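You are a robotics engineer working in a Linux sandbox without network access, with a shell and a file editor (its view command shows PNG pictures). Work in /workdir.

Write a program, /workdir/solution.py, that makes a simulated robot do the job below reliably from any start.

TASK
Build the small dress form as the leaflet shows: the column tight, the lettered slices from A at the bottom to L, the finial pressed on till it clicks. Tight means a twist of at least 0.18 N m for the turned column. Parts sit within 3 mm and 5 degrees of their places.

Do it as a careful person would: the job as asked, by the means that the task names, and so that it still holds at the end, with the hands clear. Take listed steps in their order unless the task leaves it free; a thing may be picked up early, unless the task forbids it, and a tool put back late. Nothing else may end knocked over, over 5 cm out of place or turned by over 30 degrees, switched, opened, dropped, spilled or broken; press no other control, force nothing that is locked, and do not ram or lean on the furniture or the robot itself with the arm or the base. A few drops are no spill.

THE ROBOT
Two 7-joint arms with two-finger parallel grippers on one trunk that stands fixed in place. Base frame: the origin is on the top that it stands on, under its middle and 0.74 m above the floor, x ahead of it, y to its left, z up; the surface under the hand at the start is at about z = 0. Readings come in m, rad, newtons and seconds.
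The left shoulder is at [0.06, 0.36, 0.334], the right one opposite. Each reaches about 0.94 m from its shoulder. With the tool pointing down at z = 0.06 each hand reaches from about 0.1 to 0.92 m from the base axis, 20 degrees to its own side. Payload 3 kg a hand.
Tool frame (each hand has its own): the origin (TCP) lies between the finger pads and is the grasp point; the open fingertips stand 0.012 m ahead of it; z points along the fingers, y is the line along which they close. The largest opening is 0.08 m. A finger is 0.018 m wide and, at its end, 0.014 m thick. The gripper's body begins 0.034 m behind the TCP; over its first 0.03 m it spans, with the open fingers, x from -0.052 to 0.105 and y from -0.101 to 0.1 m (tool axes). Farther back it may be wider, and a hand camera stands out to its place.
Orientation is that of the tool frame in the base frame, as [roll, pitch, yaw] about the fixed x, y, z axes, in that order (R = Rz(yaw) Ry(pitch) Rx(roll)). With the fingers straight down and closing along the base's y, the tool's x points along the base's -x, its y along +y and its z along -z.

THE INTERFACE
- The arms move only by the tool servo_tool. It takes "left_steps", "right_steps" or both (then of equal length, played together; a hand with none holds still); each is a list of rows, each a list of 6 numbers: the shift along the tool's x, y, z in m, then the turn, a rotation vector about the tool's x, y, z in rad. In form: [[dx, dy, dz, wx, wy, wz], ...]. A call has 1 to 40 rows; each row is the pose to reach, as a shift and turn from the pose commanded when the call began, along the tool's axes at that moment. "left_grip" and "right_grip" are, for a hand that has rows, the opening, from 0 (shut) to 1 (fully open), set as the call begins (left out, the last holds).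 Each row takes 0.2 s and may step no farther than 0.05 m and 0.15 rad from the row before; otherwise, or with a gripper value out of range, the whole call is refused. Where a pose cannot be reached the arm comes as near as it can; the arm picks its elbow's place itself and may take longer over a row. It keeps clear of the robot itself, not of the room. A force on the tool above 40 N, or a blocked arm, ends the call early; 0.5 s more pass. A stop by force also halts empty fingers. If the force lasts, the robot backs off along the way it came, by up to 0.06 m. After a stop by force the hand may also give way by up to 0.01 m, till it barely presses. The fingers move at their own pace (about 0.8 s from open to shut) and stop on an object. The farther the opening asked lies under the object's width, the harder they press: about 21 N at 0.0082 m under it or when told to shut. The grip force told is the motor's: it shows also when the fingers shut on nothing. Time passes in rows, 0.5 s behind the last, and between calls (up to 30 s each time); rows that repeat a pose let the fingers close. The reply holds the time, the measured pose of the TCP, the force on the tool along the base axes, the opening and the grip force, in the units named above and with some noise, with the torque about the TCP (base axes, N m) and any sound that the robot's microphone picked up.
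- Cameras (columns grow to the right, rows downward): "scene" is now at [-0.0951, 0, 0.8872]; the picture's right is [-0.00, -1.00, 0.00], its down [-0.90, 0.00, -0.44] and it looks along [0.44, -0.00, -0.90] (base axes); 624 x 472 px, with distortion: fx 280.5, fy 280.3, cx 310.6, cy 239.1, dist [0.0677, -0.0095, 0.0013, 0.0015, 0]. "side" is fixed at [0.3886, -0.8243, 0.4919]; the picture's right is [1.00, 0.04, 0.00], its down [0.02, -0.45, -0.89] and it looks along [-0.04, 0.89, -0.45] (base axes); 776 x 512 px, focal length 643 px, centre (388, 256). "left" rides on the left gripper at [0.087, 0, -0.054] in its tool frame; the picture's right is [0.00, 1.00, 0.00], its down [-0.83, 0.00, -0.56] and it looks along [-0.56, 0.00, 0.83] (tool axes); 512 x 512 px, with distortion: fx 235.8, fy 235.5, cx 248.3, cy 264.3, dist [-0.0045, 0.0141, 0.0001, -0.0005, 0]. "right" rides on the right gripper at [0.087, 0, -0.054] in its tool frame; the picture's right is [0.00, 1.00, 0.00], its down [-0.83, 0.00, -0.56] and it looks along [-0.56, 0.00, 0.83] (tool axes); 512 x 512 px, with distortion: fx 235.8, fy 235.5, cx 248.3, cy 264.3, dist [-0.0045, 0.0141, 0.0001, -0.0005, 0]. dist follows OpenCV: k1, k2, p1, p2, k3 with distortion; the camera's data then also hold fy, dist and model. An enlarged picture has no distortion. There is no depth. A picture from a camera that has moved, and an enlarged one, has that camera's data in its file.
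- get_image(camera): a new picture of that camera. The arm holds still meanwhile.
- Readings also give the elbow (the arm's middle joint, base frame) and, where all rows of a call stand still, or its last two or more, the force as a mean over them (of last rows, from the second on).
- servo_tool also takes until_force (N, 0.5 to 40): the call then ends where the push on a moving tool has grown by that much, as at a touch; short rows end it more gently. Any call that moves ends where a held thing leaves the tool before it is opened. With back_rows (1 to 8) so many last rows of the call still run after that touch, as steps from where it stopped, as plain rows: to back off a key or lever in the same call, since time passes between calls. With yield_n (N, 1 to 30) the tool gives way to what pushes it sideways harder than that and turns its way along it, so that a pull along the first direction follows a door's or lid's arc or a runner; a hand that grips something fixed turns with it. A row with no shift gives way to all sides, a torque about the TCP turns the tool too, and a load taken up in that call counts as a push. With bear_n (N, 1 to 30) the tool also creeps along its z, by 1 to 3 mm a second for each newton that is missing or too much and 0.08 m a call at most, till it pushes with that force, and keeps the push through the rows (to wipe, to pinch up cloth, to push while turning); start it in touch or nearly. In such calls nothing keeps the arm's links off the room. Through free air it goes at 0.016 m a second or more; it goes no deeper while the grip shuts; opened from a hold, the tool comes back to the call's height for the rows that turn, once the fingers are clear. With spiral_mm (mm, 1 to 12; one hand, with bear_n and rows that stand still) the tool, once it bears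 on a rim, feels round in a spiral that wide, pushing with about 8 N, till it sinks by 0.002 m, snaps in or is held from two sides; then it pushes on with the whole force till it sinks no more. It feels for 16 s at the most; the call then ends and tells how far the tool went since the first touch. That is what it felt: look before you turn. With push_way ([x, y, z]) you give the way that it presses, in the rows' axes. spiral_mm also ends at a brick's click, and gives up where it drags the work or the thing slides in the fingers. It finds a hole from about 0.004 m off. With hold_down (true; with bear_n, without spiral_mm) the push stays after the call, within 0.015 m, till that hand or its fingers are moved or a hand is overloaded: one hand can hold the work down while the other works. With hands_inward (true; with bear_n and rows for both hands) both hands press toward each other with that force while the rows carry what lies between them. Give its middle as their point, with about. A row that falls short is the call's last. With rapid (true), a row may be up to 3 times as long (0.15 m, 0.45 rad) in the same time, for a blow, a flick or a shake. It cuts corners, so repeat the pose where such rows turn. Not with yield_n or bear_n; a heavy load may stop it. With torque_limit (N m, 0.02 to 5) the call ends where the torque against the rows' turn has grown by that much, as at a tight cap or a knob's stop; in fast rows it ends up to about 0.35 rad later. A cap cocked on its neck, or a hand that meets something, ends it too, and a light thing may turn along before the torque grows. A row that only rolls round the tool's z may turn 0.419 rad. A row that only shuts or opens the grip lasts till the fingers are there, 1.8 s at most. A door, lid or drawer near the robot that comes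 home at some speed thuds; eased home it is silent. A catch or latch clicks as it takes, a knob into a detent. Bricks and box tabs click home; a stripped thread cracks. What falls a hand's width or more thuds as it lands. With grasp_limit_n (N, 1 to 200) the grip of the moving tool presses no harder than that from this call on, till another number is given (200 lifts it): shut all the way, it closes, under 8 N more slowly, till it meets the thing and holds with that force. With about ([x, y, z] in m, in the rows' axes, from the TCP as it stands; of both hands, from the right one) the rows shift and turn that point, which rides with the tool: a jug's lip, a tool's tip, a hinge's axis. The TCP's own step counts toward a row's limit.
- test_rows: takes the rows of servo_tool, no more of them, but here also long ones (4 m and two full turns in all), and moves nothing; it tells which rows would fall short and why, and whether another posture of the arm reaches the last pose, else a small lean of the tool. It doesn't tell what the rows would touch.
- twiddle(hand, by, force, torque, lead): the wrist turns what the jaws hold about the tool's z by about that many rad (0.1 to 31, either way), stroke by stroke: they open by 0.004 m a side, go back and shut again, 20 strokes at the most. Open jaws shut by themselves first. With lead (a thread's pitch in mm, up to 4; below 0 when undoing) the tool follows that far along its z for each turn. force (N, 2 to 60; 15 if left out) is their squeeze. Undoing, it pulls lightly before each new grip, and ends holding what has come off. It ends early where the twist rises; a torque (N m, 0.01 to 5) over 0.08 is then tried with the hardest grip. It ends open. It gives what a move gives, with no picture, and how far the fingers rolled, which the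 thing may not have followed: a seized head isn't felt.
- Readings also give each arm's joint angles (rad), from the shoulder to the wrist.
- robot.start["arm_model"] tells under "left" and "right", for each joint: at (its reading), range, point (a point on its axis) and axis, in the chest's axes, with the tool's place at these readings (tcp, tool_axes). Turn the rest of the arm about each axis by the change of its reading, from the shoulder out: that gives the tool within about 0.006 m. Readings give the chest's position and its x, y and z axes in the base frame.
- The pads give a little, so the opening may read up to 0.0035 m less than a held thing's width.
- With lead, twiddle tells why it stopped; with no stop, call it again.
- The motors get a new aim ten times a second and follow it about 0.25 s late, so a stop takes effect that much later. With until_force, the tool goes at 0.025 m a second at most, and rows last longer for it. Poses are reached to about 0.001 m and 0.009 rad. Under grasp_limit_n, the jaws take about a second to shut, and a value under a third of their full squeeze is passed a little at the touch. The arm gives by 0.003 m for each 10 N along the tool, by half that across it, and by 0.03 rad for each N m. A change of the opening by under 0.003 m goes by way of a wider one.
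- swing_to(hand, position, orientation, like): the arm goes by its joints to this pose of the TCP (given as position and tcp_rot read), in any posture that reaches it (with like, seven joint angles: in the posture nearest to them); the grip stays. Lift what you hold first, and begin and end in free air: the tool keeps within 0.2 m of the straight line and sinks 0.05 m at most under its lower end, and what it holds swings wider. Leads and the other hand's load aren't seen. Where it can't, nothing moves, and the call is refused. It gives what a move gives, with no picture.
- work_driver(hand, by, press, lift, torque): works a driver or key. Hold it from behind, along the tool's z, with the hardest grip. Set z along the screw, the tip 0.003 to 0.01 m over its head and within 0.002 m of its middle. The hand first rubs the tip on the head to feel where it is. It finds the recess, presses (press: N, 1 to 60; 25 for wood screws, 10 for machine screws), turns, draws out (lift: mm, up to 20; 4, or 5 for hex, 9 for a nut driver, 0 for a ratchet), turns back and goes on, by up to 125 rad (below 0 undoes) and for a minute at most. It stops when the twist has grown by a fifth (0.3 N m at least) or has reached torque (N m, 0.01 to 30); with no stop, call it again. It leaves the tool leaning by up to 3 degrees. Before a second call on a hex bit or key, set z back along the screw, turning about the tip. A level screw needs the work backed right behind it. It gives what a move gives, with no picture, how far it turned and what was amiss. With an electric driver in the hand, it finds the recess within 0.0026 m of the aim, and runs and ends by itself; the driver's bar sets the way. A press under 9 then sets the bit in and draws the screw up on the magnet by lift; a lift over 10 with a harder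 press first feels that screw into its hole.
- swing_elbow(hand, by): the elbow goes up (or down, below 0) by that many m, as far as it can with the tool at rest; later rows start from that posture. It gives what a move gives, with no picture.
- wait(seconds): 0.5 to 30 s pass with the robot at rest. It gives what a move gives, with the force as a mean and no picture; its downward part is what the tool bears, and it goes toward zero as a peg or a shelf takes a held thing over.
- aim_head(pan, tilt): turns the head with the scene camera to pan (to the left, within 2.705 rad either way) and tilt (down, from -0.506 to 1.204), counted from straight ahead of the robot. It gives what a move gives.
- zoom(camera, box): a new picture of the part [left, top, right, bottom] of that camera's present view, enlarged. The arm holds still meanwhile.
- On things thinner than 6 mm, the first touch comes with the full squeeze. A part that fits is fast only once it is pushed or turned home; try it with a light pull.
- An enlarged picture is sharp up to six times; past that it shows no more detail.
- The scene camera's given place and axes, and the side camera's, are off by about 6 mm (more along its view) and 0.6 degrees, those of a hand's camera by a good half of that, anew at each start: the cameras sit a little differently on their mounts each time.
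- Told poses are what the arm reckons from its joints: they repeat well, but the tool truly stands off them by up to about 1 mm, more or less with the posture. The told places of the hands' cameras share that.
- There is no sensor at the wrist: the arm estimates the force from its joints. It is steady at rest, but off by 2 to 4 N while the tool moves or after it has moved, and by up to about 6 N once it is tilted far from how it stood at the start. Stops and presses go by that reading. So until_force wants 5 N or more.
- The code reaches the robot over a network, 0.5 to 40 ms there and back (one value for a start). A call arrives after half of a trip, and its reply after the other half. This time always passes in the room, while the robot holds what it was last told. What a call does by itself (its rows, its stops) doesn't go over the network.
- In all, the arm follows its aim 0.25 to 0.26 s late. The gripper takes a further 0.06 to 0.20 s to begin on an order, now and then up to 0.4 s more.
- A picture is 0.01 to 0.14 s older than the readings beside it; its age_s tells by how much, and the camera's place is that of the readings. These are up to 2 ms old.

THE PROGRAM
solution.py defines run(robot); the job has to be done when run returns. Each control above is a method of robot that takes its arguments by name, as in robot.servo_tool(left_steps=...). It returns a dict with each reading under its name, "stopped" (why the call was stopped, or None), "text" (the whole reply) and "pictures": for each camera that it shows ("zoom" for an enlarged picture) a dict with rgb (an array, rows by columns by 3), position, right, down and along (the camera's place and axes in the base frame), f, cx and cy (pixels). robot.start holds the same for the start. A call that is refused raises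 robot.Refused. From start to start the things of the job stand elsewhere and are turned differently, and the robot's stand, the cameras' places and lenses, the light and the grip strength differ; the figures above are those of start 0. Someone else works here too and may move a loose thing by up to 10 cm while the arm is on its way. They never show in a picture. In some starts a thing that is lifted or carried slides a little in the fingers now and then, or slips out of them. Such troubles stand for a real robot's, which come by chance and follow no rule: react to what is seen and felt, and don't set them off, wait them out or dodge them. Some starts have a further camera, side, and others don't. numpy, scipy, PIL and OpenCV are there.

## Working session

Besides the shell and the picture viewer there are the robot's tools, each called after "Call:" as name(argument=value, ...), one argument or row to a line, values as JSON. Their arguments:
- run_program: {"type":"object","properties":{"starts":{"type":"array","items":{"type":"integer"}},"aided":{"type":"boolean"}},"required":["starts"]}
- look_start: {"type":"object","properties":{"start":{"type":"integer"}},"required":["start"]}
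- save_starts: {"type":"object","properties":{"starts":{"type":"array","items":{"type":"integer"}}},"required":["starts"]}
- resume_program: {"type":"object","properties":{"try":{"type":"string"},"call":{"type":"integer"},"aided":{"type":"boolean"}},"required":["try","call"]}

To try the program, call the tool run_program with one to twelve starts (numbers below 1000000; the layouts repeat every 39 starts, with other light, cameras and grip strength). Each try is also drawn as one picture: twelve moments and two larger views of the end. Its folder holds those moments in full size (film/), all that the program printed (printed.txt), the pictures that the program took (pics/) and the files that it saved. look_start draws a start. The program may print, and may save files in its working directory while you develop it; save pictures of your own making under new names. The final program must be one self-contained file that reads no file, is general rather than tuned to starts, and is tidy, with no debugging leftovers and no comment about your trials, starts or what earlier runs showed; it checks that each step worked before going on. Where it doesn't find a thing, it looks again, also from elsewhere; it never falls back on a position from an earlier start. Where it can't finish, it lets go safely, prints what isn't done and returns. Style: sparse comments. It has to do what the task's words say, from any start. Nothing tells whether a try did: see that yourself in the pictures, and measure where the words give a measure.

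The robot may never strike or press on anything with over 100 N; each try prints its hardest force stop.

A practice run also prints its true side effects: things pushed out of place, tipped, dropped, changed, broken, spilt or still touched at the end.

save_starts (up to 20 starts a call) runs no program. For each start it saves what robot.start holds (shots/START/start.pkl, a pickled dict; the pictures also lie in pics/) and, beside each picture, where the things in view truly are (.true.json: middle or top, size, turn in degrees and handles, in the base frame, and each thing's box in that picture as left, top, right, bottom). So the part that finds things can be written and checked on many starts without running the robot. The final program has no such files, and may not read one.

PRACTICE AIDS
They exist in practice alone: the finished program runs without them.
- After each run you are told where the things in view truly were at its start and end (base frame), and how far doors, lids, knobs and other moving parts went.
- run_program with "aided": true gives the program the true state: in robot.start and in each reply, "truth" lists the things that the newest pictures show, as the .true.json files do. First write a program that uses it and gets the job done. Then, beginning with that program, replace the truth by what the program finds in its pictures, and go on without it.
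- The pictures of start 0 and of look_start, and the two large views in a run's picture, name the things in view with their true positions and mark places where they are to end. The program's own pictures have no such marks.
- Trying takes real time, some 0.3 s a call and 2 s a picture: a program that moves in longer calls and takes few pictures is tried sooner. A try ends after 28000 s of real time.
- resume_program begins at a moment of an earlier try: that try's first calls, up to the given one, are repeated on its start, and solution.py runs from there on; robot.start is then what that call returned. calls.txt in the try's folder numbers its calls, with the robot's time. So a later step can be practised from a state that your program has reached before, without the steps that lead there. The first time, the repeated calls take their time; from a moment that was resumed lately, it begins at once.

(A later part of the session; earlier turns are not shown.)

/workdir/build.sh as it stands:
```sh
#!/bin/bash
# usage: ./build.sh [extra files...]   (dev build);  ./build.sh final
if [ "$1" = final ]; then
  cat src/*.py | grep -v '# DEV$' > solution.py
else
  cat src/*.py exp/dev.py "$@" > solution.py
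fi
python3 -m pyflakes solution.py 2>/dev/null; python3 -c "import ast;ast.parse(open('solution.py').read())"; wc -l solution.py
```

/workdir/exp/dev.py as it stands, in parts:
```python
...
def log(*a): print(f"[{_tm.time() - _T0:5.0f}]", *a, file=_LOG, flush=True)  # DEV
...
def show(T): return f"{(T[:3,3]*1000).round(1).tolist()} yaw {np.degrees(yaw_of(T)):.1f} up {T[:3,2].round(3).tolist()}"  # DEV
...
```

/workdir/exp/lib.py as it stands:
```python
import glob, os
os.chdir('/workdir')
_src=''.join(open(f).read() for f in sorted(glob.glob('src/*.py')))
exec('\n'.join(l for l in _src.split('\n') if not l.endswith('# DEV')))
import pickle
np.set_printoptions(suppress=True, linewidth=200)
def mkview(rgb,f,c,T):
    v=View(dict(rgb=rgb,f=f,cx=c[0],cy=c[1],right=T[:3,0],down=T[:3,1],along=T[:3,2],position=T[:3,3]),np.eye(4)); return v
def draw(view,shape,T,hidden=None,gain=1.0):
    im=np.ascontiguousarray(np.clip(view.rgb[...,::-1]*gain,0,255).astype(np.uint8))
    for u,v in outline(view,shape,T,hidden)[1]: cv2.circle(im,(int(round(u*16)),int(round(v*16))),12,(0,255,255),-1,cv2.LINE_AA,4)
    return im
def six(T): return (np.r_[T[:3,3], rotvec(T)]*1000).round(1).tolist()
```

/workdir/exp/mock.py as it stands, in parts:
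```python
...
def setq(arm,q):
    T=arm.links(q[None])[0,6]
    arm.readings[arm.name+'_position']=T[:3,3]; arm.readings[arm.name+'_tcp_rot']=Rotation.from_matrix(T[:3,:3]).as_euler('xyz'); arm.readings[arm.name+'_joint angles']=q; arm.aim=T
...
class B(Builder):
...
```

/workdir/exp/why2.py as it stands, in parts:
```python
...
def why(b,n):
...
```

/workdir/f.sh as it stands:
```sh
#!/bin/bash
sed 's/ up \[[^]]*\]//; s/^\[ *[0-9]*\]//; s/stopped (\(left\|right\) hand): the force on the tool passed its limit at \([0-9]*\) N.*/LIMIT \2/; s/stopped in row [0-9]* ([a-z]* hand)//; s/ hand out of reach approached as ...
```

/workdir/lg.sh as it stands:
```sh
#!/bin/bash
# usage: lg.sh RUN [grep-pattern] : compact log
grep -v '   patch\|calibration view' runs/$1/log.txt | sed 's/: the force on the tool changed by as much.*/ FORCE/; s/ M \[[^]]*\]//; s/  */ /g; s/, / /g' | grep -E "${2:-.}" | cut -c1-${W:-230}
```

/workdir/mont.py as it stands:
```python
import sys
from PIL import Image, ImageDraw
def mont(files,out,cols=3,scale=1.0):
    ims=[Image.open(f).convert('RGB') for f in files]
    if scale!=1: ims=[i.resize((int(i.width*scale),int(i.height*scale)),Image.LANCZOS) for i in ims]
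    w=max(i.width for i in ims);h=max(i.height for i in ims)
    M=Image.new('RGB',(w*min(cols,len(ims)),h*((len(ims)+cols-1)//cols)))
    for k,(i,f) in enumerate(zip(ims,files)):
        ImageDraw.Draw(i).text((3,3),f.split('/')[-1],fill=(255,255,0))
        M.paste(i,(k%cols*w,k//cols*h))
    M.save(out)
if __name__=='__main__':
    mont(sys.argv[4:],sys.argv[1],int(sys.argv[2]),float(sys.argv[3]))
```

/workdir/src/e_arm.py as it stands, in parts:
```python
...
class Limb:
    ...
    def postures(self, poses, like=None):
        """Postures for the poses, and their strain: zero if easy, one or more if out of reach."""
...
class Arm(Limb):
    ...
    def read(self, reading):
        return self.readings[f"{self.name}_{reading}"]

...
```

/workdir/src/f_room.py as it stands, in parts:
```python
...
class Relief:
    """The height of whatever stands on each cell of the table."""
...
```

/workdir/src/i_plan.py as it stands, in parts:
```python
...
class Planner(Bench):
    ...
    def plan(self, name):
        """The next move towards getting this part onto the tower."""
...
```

```bash
cd /workdir && cat exp/mock.py mkresume.py; ls runs/ | tail -20; ls runs/022_start55 | head -60
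```

```text
exec(open('/workdir/exp/lib.py').read())
import sys, json, time, re
from multiprocessing import Pool
class R:
    start=pickle.load(open('shots/0/start.pkl','rb'))
    class Refused(Exception): pass
def setq(arm,q):
    T=arm.links(q[None])[0,6]
    arm.readings[arm.name+'_position']=T[:3,3]; arm.readings[arm.name+'_tcp_rot']=Rotation.from_matrix(T[:3,:3]).as_euler('xyz'); arm.readings[arm.name+'_joint angles']=q; arm.aim=T
def follow(self,poses,opening=None,**o):
    if opening is not None: self.readings[self.name+'_finger_gap']=opening or B.width
    if 'torque_limit' in o: poses=poses[:1]
    for T in poses[::max(1,len(poses)//6)]+poses[-1:]:
        q,s=self.postures([T],self.posture)
        if s[0]>1.25: break
        setq(self,q[0])
    self.sounds.add('snap'); return dict(stopped=None,text='')
Arm.follow=follow
def swing(self,goal,q): B.swung+=abs(q-self.posture).max()/0.7; setq(self,q)
Arm.swing=swing
class B(Builder):
    width=0; swung=0
    def measure(self,arm,name,guesses,*a,**k): return (self.built[name] if name in self.built else guesses[0]),0.8
    def pick(self,arm,name,grip): B.width=grip.width; super().pick(arm,name,grip)
    def find(self,name): self.loose[name]=shift(*self.missing.pop(name)[:2])@spin(yaw_of(self.last))
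    def look_around(self,p): self.notes.append('LOOK')
    def carry_out(self,p):
        name=p.name; self.last=p.target
        if p.cost>1.5 or p.use<2: self.notes.append(f"{name} {p.arm.name[0]}{p.cost:.1f}/{tilt_of(self.loose[name]@p.grip.tool@DOWN):.1f}"+["D","*",""][p.use])
        super().carry_out(p)
    def step(self,name):
        try: super().step(name)
        except Trouble as t: self.notes.append(f"[{name}: {t}]"); raise
def layout(k,seed=0):
    b=B(R); b.notes=[]; rng=np.random.default_rng(k+100*seed)
    for a in b.arms: a.calibrated=True; setq(a,a.postures(a.parks[:1])[0][0])
    real=[f for f in sorted(glob.glob('runs/*/survey.pkl')) if int(re.search(r'start(\d+)',f)[1])%39==k and int(f[5:8])>=11]
    if real:
        s=pickle.load(open(real[-1],'rb')); b.loose=dict(s['loose'])
        b.ground=Relief.from_views([(mkview(*v),b.loose) for v in s['views']],b.arms)
    else:
        things=max((json.load(open(f)) for f in glob.glob(f'shots/{k}/pics/*.true.json')),key=lambda t:len(str(t)))
        things=things if isinstance(things,list) else things['things']
        for t in things:
            n={'form foot':'foot','column collar':'collar','hip plate':'hip','form neck':'neck'}.get(t['name'])
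            if n is None: n=[x for x in SLICES if x not in b.loose][0]
            b.loose[n]=shift(*t['centre'][:2])@spin(np.radians(t['yaw']))
        x=Relief.cells()[...,0]; last=max(apply(T,SHAPES[n].points)[:,0].max() for n,T in b.loose.items())+0.015
        b.ground=Relief(np.maximum(Relief.robot_itself(b.arms),np.where(x>last+0.14,2,np.clip((x-last)*1.75,0,0.275))))
    def free(n,p): return b.relief([n]).widened(SHAPES[n].radius+0.004).at(p)==0 and p[0]>0.09
    for n in SHAPES:
        while n not in b.loose:
            p=np.r_[rng.uniform(0.1,0.55),b.loose['foot'][1,3]+rng.uniform(-.45,.45),0]
            if free(n,p): b.loose[n]=pose(p)@spin(rng.uniform(0,7))
    if seed:
        for n in ORDER:
            for _ in range(9):
                p=b.loose[n][:3,3]+np.r_[rng.uniform(-.08,.08,2),0]
                if free(n,p): b.loose[n]=pose(p)@spin(rng.uniform(0,7)); break
    b.built={'foot':level(b.loose.pop('foot'))}
    return b,bool(real)
def one(a):
    k,seed=a; t=time.time(); B.swung=0
    try: b,real=layout(k,seed)
    except KeyError as e: return f'{k} no {e}'
    try: b.assemble(); res='ok'
    except Trouble as e:
        n=[n for n in ORDER if n not in b.built]
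        res='FAIL '+(f"{n[0]} {b.loose[n[0]][:2,3].round(3)} {np.degrees(yaw_of(b.loose[n[0]])):.0f} foot {b.built['foot'][:2,3].round(3)}" if n and n[0] in b.loose else str(e))
    return f"{k}{'r'*real} {res} sw{B.swung:.0f} "+' '.join(f"{n}{f'x{c}'*(c>1)}" for n,c in Counter(b.notes).items())[:230]
if __name__=='__main__':
    seed=int(sys.argv[1]); ks=[int(a) for a in sys.argv[2:]] or range(39)
    with Pool(os.cpu_count()) as p:
        for r in p.imap(one,[(k,seed) for k in ks]):
            if '[' in r or 'ok' not in r or os.environ.get('V'): print(r,flush=True)
#!/usr/bin/env python3
"""mkresume.py RUN TIME [extra.py]: builds solution.py that resumes from the checkpoint nearest to TIME; prints the call number."""
import sys, glob, pickle, zlib, base64, subprocess
run, t = sys.argv[1], float(sys.argv[2])
f = min(glob.glob(f'runs/{run}/ck_*.pkl'), key=lambda f: abs(float(f.split('ck_')[1][:-4]) - t))
t = float(f.split('ck_')[1][:-4])
calls = [l.split() for l in open(f'runs/{run}/calls.txt')]
call = min((c for c in calls if c[3] != 'zoom'), key=lambda c: abs(float(c[1]) - t))
import cv2
ck = pickle.load(open(f, 'rb')); sv = pickle.load(open(f'runs/{run}/survey.pkl', 'rb'))
ck['sights'] = [((cv2.imencode('.jpg', v[0], [1, 95])[1],) + v[1:], sv['loose']) for v in sv['views']]
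blob = base64.b64encode(zlib.compress(pickle.dumps(ck), 9)).decode()
open('tmp/resume.py', 'w').write(f'''
def restore(robot):
    import base64, zlib
    s = _pk.loads(zlib.decompress(base64.b64decode("{blob}")))
    spy(robot)
    if "left_position" not in robot.start or "right_position" not in robot.start:
        robot.start.update(robot.wait(seconds=0.5))
    robot.start.setdefault("pictures", {{}})
    robot.start.setdefault("arm_model", {{n: dict(point=[a["shoulder"] - robot.start["chest position"]], range=a["ranges"]) for n, a in zip(HANDS, s["arms"])}})
    b = Builder(robot)
    b.ground = Relief(s.pop("heights"))
    for arm, a in zip(b.arms, s.pop("arms")):
        arm.camera.fix, arm.offsets, arm.calibrated, arm.aim = a["fix"], a["offsets"], a["calibrated"], a["aim"]
        arm.hold = a["hold"] and Hold(*a["hold"])
    s["sights"] = [(View(dict(rgb=cv2.imdecode(j, 1), f=f, cx=c[0], cy=c[1], right=T[:3,0], down=T[:3,1], along=T[:3,2], position=T[:3,3]), np.eye(4)), k) for (j, f, c, T), k in s["sights"]]
    vars(b).update(s)
    return b
def run(robot):
    b = restore(robot)
    try:
        b.assemble()
    except Trouble as trouble:
        print(trouble)
    b.stand_clear(); print('todo', b.todo())
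    print("real", round(_tm.time() - _T0), "cpu", round(_tm.process_time()))
''')
subprocess.run(['./build.sh', 'tmp/resume.py'] + sys.argv[3:])
print('checkpoint', t, 'call', call)
018_start37
018_start5
018_start6
018_start7
018_start8
019_start25
020_start25
021_start25
022_start45
022_start48
022_start50
022_start51
022_start52
022_start53
022_start55
022_start56
022_start57
022_start58
022_start59
022_start61
around.pkl
calls.txt
ck_128.4.pkl
ck_154.4.pkl
ck_156.2.pkl
ck_38.4.pkl
ck_61.6.pkl
ck_76.1.pkl
ck_78.8.pkl
film
film.png
log.txt
m001_A.jpg
m002_A.jpg
m003_A.jpg
m004_collar.jpg
m005_collar.jpg
m006_collar.jpg
m007_collar.jpg
m008_A.jpg
m009_A.jpg
m010_A.jpg
pics
printed.txt
solution.py
survey.pkl
```

```bash
cd /workdir && cat exp/lib.py && cat > exp/ck.py <<'E'
import sys; sys.path.insert(0,'/workdir/exp')
from why2 import *
def load(run,t):
    b=B(R); b.notes=[]
    for a in b.arms: a.calibrated=True; setq(a,a.postures(a.parks[:1])[0][0])
    s=pickle.load(open(f'runs/{run}/ck_{t}.pkl','rb')); b.ground=Relief(s.pop('heights')); s.pop('arms'); vars(b).update(s); return b
if __name__=='__main__':
    b=load(sys.argv[1],sys.argv[2]); n=sys.argv[3]; print(show(b.loose[n]), show(b.built['foot'])); why(b,n); p=b.plan(n); print(p.cost,p.use,p.grip)
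E
OMP_NUM_THREADS=1 python3 exp/ck.py 022_start55 78.8 collar; W=300 ./lg.sh 022_start55 | ./f.sh 220 | tail -32; python3 mont.py tmp/m.png 3 1 runs/022_start55/m00[67]_collar.jpg
```

```text
import glob, os
os.chdir('/workdir')
_src=''.join(open(f).read() for f in sorted(glob.glob('src/*.py')))
exec('\n'.join(l for l in _src.split('\n') if not l.endswith('# DEV')))
import pickle
np.set_printoptions(suppress=True, linewidth=200)
def mkview(rgb,f,c,T):
    v=View(dict(rgb=rgb,f=f,cx=c[0],cy=c[1],right=T[:3,0],down=T[:3,1],along=T[:3,2],position=T[:3,3]),np.eye(4)); return v
def draw(view,shape,T,hidden=None,gain=1.0):
    im=np.ascontiguousarray(np.clip(view.rgb[...,::-1]*gain,0,255).astype(np.uint8))
    for u,v in outline(view,shape,T,hidden)[1]: cv2.circle(im,(int(round(u*16)),int(round(v*16))),12,(0,255,255),-1,cv2.LINE_AA,4)
    return im
def six(T): return (np.r_[T[:3,3], rotvec(T)]*1000).round(1).tolist()
 147.1 l swing [459.6 360.0 403.8] yaw -0.00 gap 79.8 F [0.4 0.7 -0.4]
 148.6 r swing [240.0 177.5 59.0] yaw 3.14 gap 54.0 F [0.7 0.0 -2.0]
 measure 10 A 0.63 [240.2 175.8 45.2] yaw -0.1 moved [0.3 -0.1 0.2 1.6 3.0 -1.0] 
 149.4 r [240.2 176.4 53.7] yaw 3.13 gap 54.0 F [-0.8 1.3 -1.0]
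 152.4 r [240.2 177.5 14.3] yaw 3.13 gap 54.0 F [-0.8 0.1 0.2]  FORCE
 153.5 r [240.0 176.5 14.1] yaw 3.13 gap 69.9 F [-0.6 0.8 -0.8]
 154.4 r [240.3 176.6 47.9] yaw 3.13 gap 69.9 F [-2.4 1.9 -0.5]
 STEP collar t 154.4
 TROUBLE NoWay no hand can get at collar
 156.2 r [239.9 176.1 147.9] yaw 3.13 gap 69.9 F [0.9 0.1 -1.6]
 STEP collar t 156.2
 TROUBLE NoWay no hand can get at collar
 STEP collar t 156.2
 TROUBLE NoWay no hand can get at collar
 STEP collar t 156.2
 TROUBLE NoWay no hand can get at collar
 STEP collar t 156.2
 TROUBLE NoWay no hand can get at collar
 STEP collar t 156.2
 TROUBLE NoWay no hand can get at collar
 STEP collar t 156.2
 TROUBLE NoWay no hand can get at collar
 STEP collar t 156.2
 TROUBLE NoWay no hand can get at collar
 STEP collar t 156.2
 TROUBLE NoWay no hand can get at collar
 STEP collar t 156.2
 TROUBLE NoWay no hand can get at collar
 163.9 r swing [392.1 -221.7 404.1] yaw 1.34 gap 69.9 F [1.1 0.5 -1.0]
 166.0 r swing [419.9 -534.5 404.0] yaw -0.45 gap 69.9 F [0.4 0.2 -0.8]
 167.6 l swing [419.7 534.0 404.1] yaw 0.45 gap 79.8 F [0.0 0.3 -0.2]
 168.4 r swing [420.4 -534.0 404.2] yaw -0.45 gap 69.9 F [-0.2 0.6 -1.1]Traceback (most recent call last):
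  File "/workdir/exp/ck.py", line 8, in <module>
    b=load(sys.argv[1],sys.argv[2]); n=sys.argv[3]; print(show(b.loose[n]), show(b.built['foot'])); why(b,n); p=b.plan(n); print(p.cost,p.use,p.grip)
                                                          ^^^^
NameError: name 'show' is not defined
```

View /workdir/tmp/m.png

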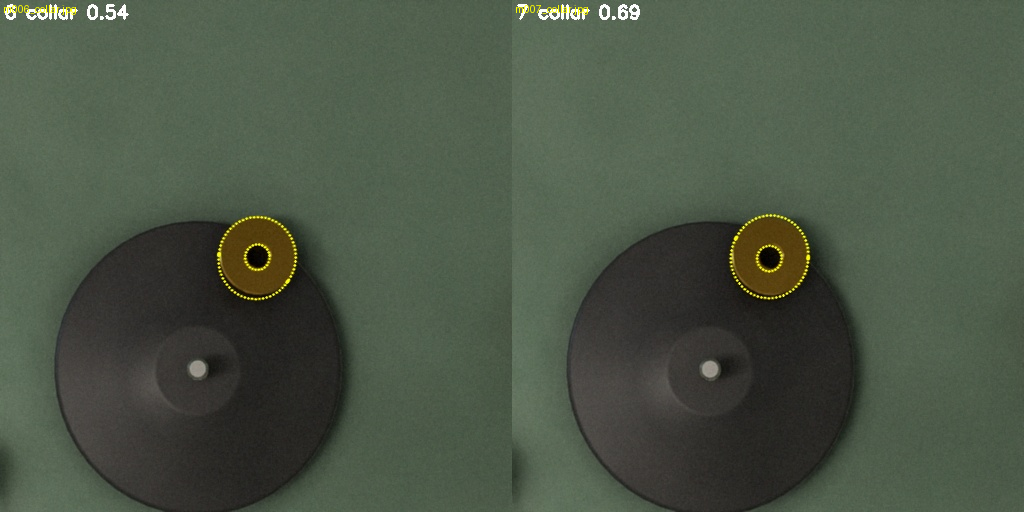

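```bash
cd /workdir && sed -i 's/print(show(b.loose\[n\]), show(b.built\[.foot.\])); //' exp/ck.py && OMP_NUM_THREADS=1 python3 exp/ck.py 022_start55 78.8 collar | cut -c1-260; for d in runs/01[1-9]* runs/02*; do echo -n "$(basename $d): "; grep -h "TROUBLE Lost" $d/log.txt | sed 's/.*Lost //; s/ has.*//' | tr '\n' ' '; echo; done | grep -v ': $'
```

```text
[ 0.30403816 -0.07764683  0.00746302]
{'D': array([ 0.085, -0.146]), 'hip': array([ 0.174, -0.084]), 'H': array([-0.038, -0.184]), 'K': array([-0.155,  0.061]), 'G': array([0.166, 0.082]), 'A': array([0.011, 0.148]), 'collar': array([0., 0.])}
right w30 z0.024 lean 0.91 yaw 2.78 s 0.37 0.55 room 0.130 keepout -0.151 at [-0.032  0.102 -0.13 ] op 0.044 all -1.682 floor -0.003 at [-0.009 -0.029  0.012] [ 0.316 -0.051  0.009]
left w30 z0.024 lean 0.61 yaw 2.77 s 0.66 0.38 room 0.199 keepout -0.153 at [-0.032  0.102 -0.13 ] op 0.044 all -0.028 floor -0.003 at [-0.009 -0.029  0.012] [ 0.316 -0.051  0.009]
right w30 z0.024 lean 0.61 yaw 2.77 s 0.05 0.42 room 0.129 keepout -0.153 at [-0.032  0.102 -0.13 ] op 0.044 all -0.003 floor -0.003 at [-0.009 -0.029  0.012] [ 0.316 -0.051  0.009]
right w30 z0.024 lean 0.76 yaw 2.77 s 0.23 0.45 room 0.133 keepout -0.152 at [-0.032  0.102 -0.13 ] op 0.044 all -1.670 floor -0.003 at [-0.009 -0.029  0.012] [ 0.316 -0.051  0.009]
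left w30 z0.024 lean 0.69 yaw 2.77 s 0.94 0.68 room 0.194 keepout -0.152 at [-0.032  0.102 -0.13 ] op 0.044 all -1.668 floor -0.003 at [-0.009 -0.029  0.012] [ 0.316 -0.051  0.009]
right w30 z0.024 lean 0.69 yaw 2.77 s 0.11 0.42 room 0.131 keepout -0.152 at [-0.032  0.102 -0.13 ] op 0.044 all -1.635 floor -0.003 at [-0.009 -0.029  0.012] [ 0.316 -0.051  0.009]
left w30 z0.024 lean -0.46 yaw -0.38 s 0.18 0.14 room 0.206 keepout -0.155 at [ 0.032 -0.102 -0.13 ] op 0.044 all -0.004 floor -0.004 at [ 0.003 -0.022  0.012] [ 0.301 -0.1    0.012]
left w30 z0.024 lean 0.36 yaw 2.76 s 0.07 0.01 room 0.194 keepout -0.157 at [-0.032  0.102 -0.13 ] op 0.044 all -0.004 floor -0.004 at [-0.003  0.022  0.012] [ 0.301 -0.1    0.012]
inf None None
011_start2: hip 
011_start3: column 
011_start6: column 
012_start3: hip 
016_start10: column column 
016_start15: I 
016_start28: A 
016_start31: collar 
016_start4: C 
017_start31: collar collar collar collar collar B B 
018_start15: H 
018_start25: hip hip 
018_start31: J 
018_start7: collar 
022_start45: C I 
022_start50: hip 
022_start55: collar 
022_start58: I I 
022_start59: G I K ring 
022_start61: C K K 
```

```bash
cd /workdir && for d in runs/01[1-9]* runs/02*; do python3 - $d <<'E'
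import sys,re
L=open(sys.argv[1]+'/log.txt').read().splitlines()
for i,l in enumerate(L):
    if 'TROUBLE Lost' in l:
        n=l.split('Lost ')[1].split()[0]
        prev=re.sub(r'\s+',' ',L[i-1][7:])
        prev=re.sub(r' F .*','',prev)[:70]
        nxt=[x for x in L[i:] if f'PLAN {n} ' in x]
        j=L.index(nxt[0],i) if nxt else len(L)
        m=[x for x in L[i:j] if 'measure' in x and f' {n} ' in x]
        print(sys.argv[1][5:],n,'|',prev,'|',re.sub(r'moved.*','',re.sub(r'\s+',' ',m[-1][7:]))[9:] if m else None)
E
done
```

```text
011_start2 hip |  measure 22 hip 0.14 [419.6, -15.2, 0.2] yaw 49.0 up [0.002, 0.001, 1. | 24 hip 0.83 [416.0, -13.3, 21.6] yaw -136.3 up [0.045, -0.308, -0.95] 
011_start3 column |  measure 15 column 0.37 [457.7, 77.8, 33.6] yaw 119.5 up [0.03, 0.007, | 16 column 0.69 [460.0, 78.6, 31.1] yaw -0.0 up [0.002, -0.0, 1.0] 
011_start6 column |  measure 18 column 0.37 [354.5, 443.7, 33.3] yaw 41.2 up [0.0, 0.025,  | 19 column 0.74 [355.4, 447.4, 32.9] yaw 0.0 up [-0.002, -0.0, 1.0] 
012_start3 hip |  188.9 l servo [453.8, 404.1, 43.3] yaw -2.95 gap 0.0 | 24 hip 0.72 [454.8, 402.1, -1.5] yaw 11.5 up [-0.001, 0.0, 1.0] 
016_start10 column |  measure 9 column 0.13 [84.1, -18.7, -0.5] yaw 86.2 up [0.0, -0.0, 1.0 | 11 column 0.64 [80.2, -18.8, -3.8] yaw -157.5 up [-0.001, -0.004, 1.0] 
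016_start10 column |  measure 12 column 0.09 [83.0, -26.5, -3.0] yaw 86.6 up [0.001, 0.002, | 13 column 0.67 [82.7, -18.9, -2.5] yaw -0.0 up [-0.001, -0.002, 1.0] 
016_start15 I |  512.1 l swing [394.7, 129.6, 215.8] yaw -2.31 gap 0.0 | 82 I 0.8 [407.2, 290.9, -0.6] yaw -57.0 up [-0.0, -0.0, 1.0] 
016_start28 A |  measure 26 A 0.04 [425.2, -14.6, -0.3] yaw 71.0 up [-0.001, 0.001, 1. | 27 A 0.86 [472.2, -19.2, -0.7] yaw 62.6 up [0.0, 0.0, 1.0] 
016_start31 collar |  measure 4 collar 0.07 [162.1, -392.9, -0.4] yaw -15.0 up [-0.0, 0.0,  | 5 collar 0.73 [147.4, -380.7, -1.1] yaw -0.0 up [0.002, -0.001, 1.0] 
016_start4 C |  measure 40 C 0.03 [298.5, 399.4, -0.2] yaw 159.9 up [-0.001, -0.002,  | None
017_start31 collar |  measure 5 collar 0.16 [301.8, -403.0, -9.6] yaw -7.2 up [-0.001, 0.00 | 6 collar 0.7 [301.8, -390.7, -9.7] yaw 0.0 up [0.002, -0.001, 1.0] 
017_start31 collar |  measure 7 collar 0.26 [310.0, -391.3, -9.5] yaw -7.2 up [-0.0, 0.0, 1 | 8 collar 0.7 [301.9, -390.7, -9.9] yaw -0.0 up [0.002, 0.0, 1.0] 
017_start31 collar |  measure 9 collar 0.21 [287.1, -388.6, -10.5] yaw -7.2 up [-0.004, 0.0 | 10 collar 0.7 [301.7, -390.9, -9.7] yaw -0.0 up [0.002, -0.0, 1.0] 
017_start31 collar |  measure 11 collar 0.24 [309.4, -387.1, -9.6] yaw -7.2 up [0.0, -0.0,  | 12 collar 0.7 [301.6, -390.5, -9.8] yaw -0.0 up [0.002, -0.0, 1.0] 
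017_start31 collar |  measure 13 collar 0.16 [295.6, -394.3, -9.4] yaw -7.2 up [-0.001, 0.0 | 14 collar 0.7 [301.6, -390.7, -10.1] yaw 0.0 up [0.002, -0.0, 1.0] 
017_start31 B |  204.0 r servo [297.3, -481.7, 45.9] yaw 0.49 gap 0.0 | 17 B 0.82 [297.2, -482.6, -1.4] yaw 29.1 up [0.001, 0.0, 1.0] 
017_start31 B |  measure 18 B 0.02 [308.2, -480.4, -1.5] yaw 37.5 up [-0.0, -0.0, 1.0] | 19 B 0.69 [364.9, -418.3, -1.1] yaw 27.6 up [0.001, 0.001, 1.0] 
018_start15 H |  measure 74 H 0.06 [195.6, -161.7, -0.2] yaw 94.2 up [-0.003, 0.001, 1 | 75 H 0.83 [171.8, -194.6, -0.4] yaw 100.5 up [-0.001, -0.0, 1.0] 
018_start25 hip |  measure 23 hip 0.05 [458.2, -33.6, -0.4] yaw -93.6 up [0.0, -0.0, 1.0 | 24 hip 0.71 [435.3, 25.5, -1.4] yaw -102.8 up [-0.002, 0.001, 1.0] 
018_start25 hip |  253.2 r servo [240.8, -105.6, 44.5] yaw -0.01 gap 40.6 | 30 hip 0.71 [240.4, -102.1, -1.3] yaw -179.2 up [-0.002, 0.0, 1.0] 
018_start31 J |  475.8 r swing [349.2, -148.8, 284.3] yaw 2.25 gap 0.0 | 78 J 0.76 [64.7, -199.2, -0.6] yaw -1.2 up [-0.001, 0.001, 1.0] 
018_start7 collar |  measure 4 collar 0.09 [129.3, 37.2, -0.3] yaw -77.0 up [-0.0, -0.0, 1 | 5 collar 0.69 [78.0, 42.9, -0.5] yaw 0.0 up [0.002, 0.001, 1.0] 
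022_start45 C |  345.9 l servo [185.0, 740.1, 44.4] yaw 0.02 gap 0.0 | 52 C 0.82 [185.1, 737.4, -1.4] yaw 0.0 up [-0.002, 0.001, 1.0] 
022_start45 I |  528.2 l servo [317.9, 681.0, 44.5] yaw 0.33 gap 0.0 | 90 I 0.87 [316.8, 685.7, -1.2] yaw 19.0 up [0.0, 0.001, 1.0] 
022_start50 hip |  measure 20 hip 0.08 [461.5, 6.9, -0.4] yaw -90.8 up [-0.003, -0.001,  | 21 hip 0.68 [455.2, -44.6, -1.6] yaw -90.4 up [0.001, 0.001, 1.0] 
022_start55 collar |  75.4 r swing [349.3, -100.4, 80.8] yaw 1.58 gap 0.0 | 7 collar 0.69 [304.0, -77.6, 7.5] yaw -22.5 up [0.231, -0.073, 0.97] 
022_start58 I |  400.7 l servo [393.8, 340.6, 44.3] yaw 1.36 gap 0.0 | 70 I 0.84 [401.7, 338.7, -0.6] yaw -101.7 up [0.0, 0.0, 1.0] 
022_start58 I |  419.5 r swing [410.2, 326.9, 60.6] yaw 1.27 gap 0.0 | 73 I 0.85 [401.5, 338.0, -1.0] yaw -101.6 up [0.0, 0.001, 1.0] 
022_start59 G |  385.8 l swing [410.5, -52.8, 233.4] yaw 0.38 gap 0.0 | 62 G 0.75 [383.8, 12.7, 3.8] yaw -0.4 up [0.018, 0.257, 0.966] 
022_start59 I |  478.7 l servo [346.7, 236.0, 44.3] yaw 0.14 gap 45.1 | 79 I 0.85 [347.2, 230.0, -0.1] yaw -170.9 up [0.0, 0.001, 1.0] 
022_start59 K |  539.2 r servo [197.9, 134.7, 43.8] yaw 0.13 gap 0.0 | 92 K 0.81 [196.0, 139.3, -0.7] yaw 9.0 up [-0.001, 0.0, 1.0] 
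022_start59 ring |  measure 108 ring 0.02 [400.0, 315.5, -0.4] yaw -9.1 up [-0.0, 0.0, 1. | 109 ring 0.77 [323.1, 328.1, -2.4] yaw 0.0 up [0.001, 0.0, 1.0] 
022_start61 C |  measure 41 C 0.06 [249.7, 323.0, -0.5] yaw -122.7 up [-0.0, 0.001, 1. | 42 C 0.83 [163.0, 308.1, -0.9] yaw -133.2 up [-0.0, -0.0, 1.0] 
022_start61 K |  566.2 r servo [206.4, 105.2, 224.3] yaw -3.08 gap 0.0 | 93 K 0.91 [210.0, -19.2, 1.4] yaw 171.6 up [-0.214, -0.184, -0.959] 
022_start61 K |  measure 94 K 0.35 [217.2, -17.7, 14.0] yaw 170.1 up [-0.037, -0.011,  | 97 K 0.91 [213.7, -16.0, 18.6] yaw 176.0 up [0.004, -0.003, -1.0] 
```

```bash
cd /workdir && awk '/566.2 r/{f=1} f' runs/022_start61/log.txt | awk '/STEP L/{exit} {print}' | sed 's/ M \[.*\]//; s/^\[ *[0-9]*\] *//' | cut -c1-150 | head -80; cat runs/022_start61/printed.txt
```

```text
566.2 r servo [206.4, 105.2, 224.3] yaw -3.08 gap 0.0 F [-0.4, 0.0, 0.9] stopped in row 5 (right hand): the held thing left the tool; the commanded po
TROUBLE Lost K has moved or fallen
missing K
567.6 r servo [276.9, 104.1, 324.5] yaw -3.08 gap 0.0 F [0.8, 0.0, 0.2]
STEP K t 567.6
571.1 r swing [420.3, -534.5, 403.8] yaw -0.45 gap 0.0 F [-0.2, 1.6, -0.3]
572.7 l swing [420.5, 105.0, 440.5] yaw 0.00 gap 68.3 F [0.0, 1.1, 0.2]
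measure 91 K 0.42 [213.9, -15.6, 5.0] yaw -4.2 up [0.001, -0.002, 1.0] moved [1.5, -0.3, 5.0, 1.5, 0.8, -73.0] 
measure 92 K 0.42 [207.7, -22.0, -9.7] yaw -7.9 up [0.185, 0.246, 0.951] moved [-4.7, -12.9, -12.8, -559.7, 155.6, -140.8] 
measure 93 K 0.91 [210.0, -19.2, 1.4] yaw 171.6 up [-0.214, -0.184, -0.959] moved [-2.4, 0.8, 19.3, 330.8, 62.1, -3024.1] 
STEP K t 572.7
PLAN K right 11.5 grip 5.5 lean 0.29 use 1 [214.1, -121.7, 64.2] yaw -45.0 up [-0.638, 0.638, 0.43]
580.8 r servo [420.3, -533.9, 403.6] yaw -0.45 gap 57.8 F [-0.7, 0.0, -0.2]
583.1 l swing [420.1, 534.4, 403.5] yaw 0.45 gap 68.3 F [-1.3, 0.5, 0.7]
586.5 r swing [240.0, 48.0, 246.0] yaw -0.06 gap 57.8 F [0.5, -0.1, 0.4]
588.1 r servo [210.8, -17.5, 64.4] yaw -0.06 gap 57.8 F [-1.1, -1.2, 1.2]
measure 94 K 0.35 [217.2, -17.7, 14.0] yaw 170.1 up [-0.037, -0.011, -0.999] moved [-8.3, 3.8, 5.6, -200.1, -151.9, 43.8] 
TROUBLE Lost K has moved or fallen
missing K
590.1 r servo [211.0, -17.5, 324.6] yaw -0.06 gap 57.8 F [0.6, 0.7, -0.2]
STEP K t 590.1
592.1 r swing [420.1, -19.8, 440.1] yaw 0.00 gap 57.8 F [-0.1, 0.6, -0.5]
measure 95 K 0.39 [213.5, -15.9, 5.3] yaw -4.0 up [0.0, 0.0, 1.0] moved [1.8, -1.1, 5.3, -0.1, 0.3, -69.4] 
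measure 96 K 0.41 [207.8, -13.9, -8.1] yaw 175.5 up [0.173, -0.149, 0.974] moved [-3.9, -5.2, -13.5, 250.1, 236.1, 3004.9] 
measure 97 K 0.91 [213.7, -16.0, 18.6] yaw 176.0 up [0.004, -0.003, -1.0] moved [2.0, 2.3, 1.9, 5.8, 365.5, -3050.7] 
STEP K t 592.1
PLAN K left 11.6 grip 5.5 lean 0.4 use 1 [214.1, -61.7, 64.2] yaw 135.0 up [-0.638, 0.638, 0.43]
600.1 l servo [420.4, 534.0, 403.6] yaw 0.45 gap 58.3 F [-1.2, 1.4, -0.1]
602.8 r swing [420.1, -533.8, 403.6] yaw -0.45 gap 57.8 F [-0.1, -0.2, 0.1]
606.7 l swing [240.9, -82.6, 233.4] yaw 3.07 gap 58.3 F [-1.0, 0.6, -1.2]
608.2 l servo [213.5, -14.4, 53.7] yaw 3.07 gap 58.3 F [0.5, 0.9, -0.5]
measure 98 K 0.85 [214.6, -14.4, 19.6] yaw 175.9 up [-0.001, 0.004, -1.0] moved [-0.8, 1.6, -0.3, -7.0, 6.5, 3.4] 
609.0 l servo [215.3, -15.0, 37.9] yaw 3.07 gap 58.3 F [0.7, 0.6, -0.3]
610.1 l servo [214.4, -13.8, 24.9] yaw 3.07 gap 58.3 F [-0.2, 0.0, 0.2]
measure 99 K 0.8 [214.5, -14.6, 19.6] yaw 176.0 up [-0.004, 0.005, -1.0] moved [0.1, -0.2, -0.1, -0.4, 2.3, -2.3] 
611.9 l servo [214.3, -13.8, 25.0] yaw 3.07 gap 43.2 F [0.3, 0.0, 0.5]
613.0 l servo [213.7, -13.1, 54.0] yaw 3.07 gap 43.2 F [0.7, 1.0, 0.0]
614.7 l servo [241.1, -79.9, 234.4] yaw 3.07 gap 43.2 F [-0.6, 0.1, -1.0]
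refused [217.1, -65.5, 106.7] yaw -43.2 up [-0.704, 0.708, 0.051] [ 1.08  1.11 -0.04  1.26  0.39  2.36  0.23] [0.05 0.05 0.05 0.05 0.05 0.05]
621.9 l servo [216.7, -65.7, 107.1] yaw 2.41 gap 43.2 F [-2.8, 1.0, 0.4]
measure 100 K 0.71 [213.4, -61.6, 110.3] yaw 135.3 up [-0.636, 0.643, 0.427] moved [-0.5, -0.1, 0.8, -1.5, 1.4, 3.4] 
622.6 l servo [218.2, -65.7, 101.0] yaw 2.30 gap 43.2 F [-4.6, 1.3, -0.4]
625.4 l servo [218.3, -66.0, 57.7] yaw 2.31 gap 43.2 F [-3.2, 0.9, 0.9]
626.3 l servo [218.4, -66.1, 57.7] yaw 2.31 gap 59.1 F [-3.2, 0.7, 0.6]
627.6 l servo [218.4, -65.6, 134.2] yaw 2.30 gap 59.1 F [-2.2, 3.3, -1.5]
missing K
STEP K t 627.6
630.0 r swing [419.8, -61.9, 440.2] yaw -0.00 gap 57.8 F [0.9, -0.1, -1.0]
632.8 r swing [420.1, -534.0, 404.3] yaw -0.45 gap 57.8 F [0.3, 0.7, 1.2]
634.2 l servo [217.5, -65.6, 275.3] yaw 2.31 gap 59.1 F [-3.9, 2.9, -1.0]
636.5 l swing [420.4, 139.0, 440.1] yaw 0.00 gap 59.1 F [-0.6, 0.7, 0.0]
measure 101 K 0.85 [219.4, -76.3, -1.2] yaw 128.3 up [-0.002, -0.001, 1.0] moved [0.4, -1.0, -1.2, -1.7, -1.6, 2239.5] 
STEP K t 636.5
PLAN K right 0.1 grip 0 lean 0.0 use 2 [370.4, 43.7, 225.7] yaw 22.5 up [0.0, 0.0, 1.0]
638.3 r servo [420.2, -534.0, 403.9] yaw -0.45 gap 57.8 F [0.3, 0.3, 1.1]
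641.5 r swing [218.7, -76.9, 153.5] yaw 2.24 gap 57.8 F [0.8, 0.9, 0.4]
642.6 r servo [219.1, -76.9, 53.3] yaw 2.24 gap 57.8 F [0.5, 0.2, 0.7]
measure 102 K 0.67 [219.5, -75.6, -0.0] yaw 128.4 up [-0.004, -0.0, 1.0] moved [0.5, -0.6, 0.4, -2.9, 2.3, 1.3] 
643.4 r servo [219.3, -76.0, 37.2] yaw 2.24 gap 57.8 F [0.3, -0.1, 0.8]
645.0 r servo [219.5, -75.4, 14.2] yaw 2.24 gap 57.8 F [-0.3, -0.5, 0.9]
measure 103 K 0.61 [219.4, -75.6, -0.2] yaw 128.4 up [-0.001, -0.002, 1.0] moved [0.1, 0.1, -0.2, -1.9, -0.5, 0.1] 
646.5 r servo [219.5, -75.5, 14.0] yaw 2.24 gap 43.2 F [-0.5, -0.5, 1.0]
647.6 r servo [219.1, -75.5, 44.5] yaw 2.24 gap 43.2 F [-0.5, 0.2, -0.8]
649.9 l swing [419.9, 534.7, 404.7] yaw 0.45 gap 59.1 F [1.4, 0.1, -0.3]
651.5 r servo [218.6, -75.4, 223.5] yaw 2.24 gap 43.2 F [-0.2, 0.2, -1.2]
654.6 r swing [420.8, 65.1, 284.5] yaw 0.39 gap 43.2 F [-1.2, -0.2, -0.6]
measure 104 J 0.76 [370.8, 42.5, 212.4] yaw 22.7 up [-0.001, 0.005, 1.0] moved [-0.2, -1.3, -0.2, -5.1, 1.3, 3.6] 
measure 105 K 0.56 [420.9, 64.7, 271.0] yaw 22.8 up [0.004, 0.015, 1.0] moved [-0.1, 0.2, 0.7, -9.9, 11.3, 5.6] 
655.9 r servo [369.8, 42.8, 248.8] yaw 0.39 gap 43.2 F [1.0, 0.5, 0.9]
656.6 r servo [371.0, 42.9, 248.9] yaw 0.39 gap 43.2 F [0.6, 0.8, 0.6]
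657.3 r servo [369.8, 42.7, 248.9] yaw 0.39 gap 43.2 F [0.7, 1.2, 0.4]
659.3 r servo [370.7, 42.9, 240.0] yaw 0.39 gap 43.2 F [1.0, 1.1, 2.4] stopped in row 6 (right hand): the force on the tool changed by as much as was 
LEFT K 1.0 of 6.7 rise -0.2 [0.1, 0.2, 1.0, -2.7, 2.3, 2.8]
660.2 r servo [370.7, 42.9, 239.9] yaw 0.39 gap 59.1 F [1.0, 0.6, 1.2]
661.1 r servo [369.8, 42.4, 274.1] yaw 0.39 gap 59.1 F [0.1, 1.7, -0.5]
measure 106 K 0.62 [370.9, 42.8, 225.8] yaw 22.9 up [0.01, 0.009, 1.0] moved [0.2, 0.2, -0.7, -4.9, 12.6, 4.2] 
T: C has moved or fallen
T: K has moved or fallen
T: K has moved or fallen
The dress form is built.
real 1521 cpu 59
```

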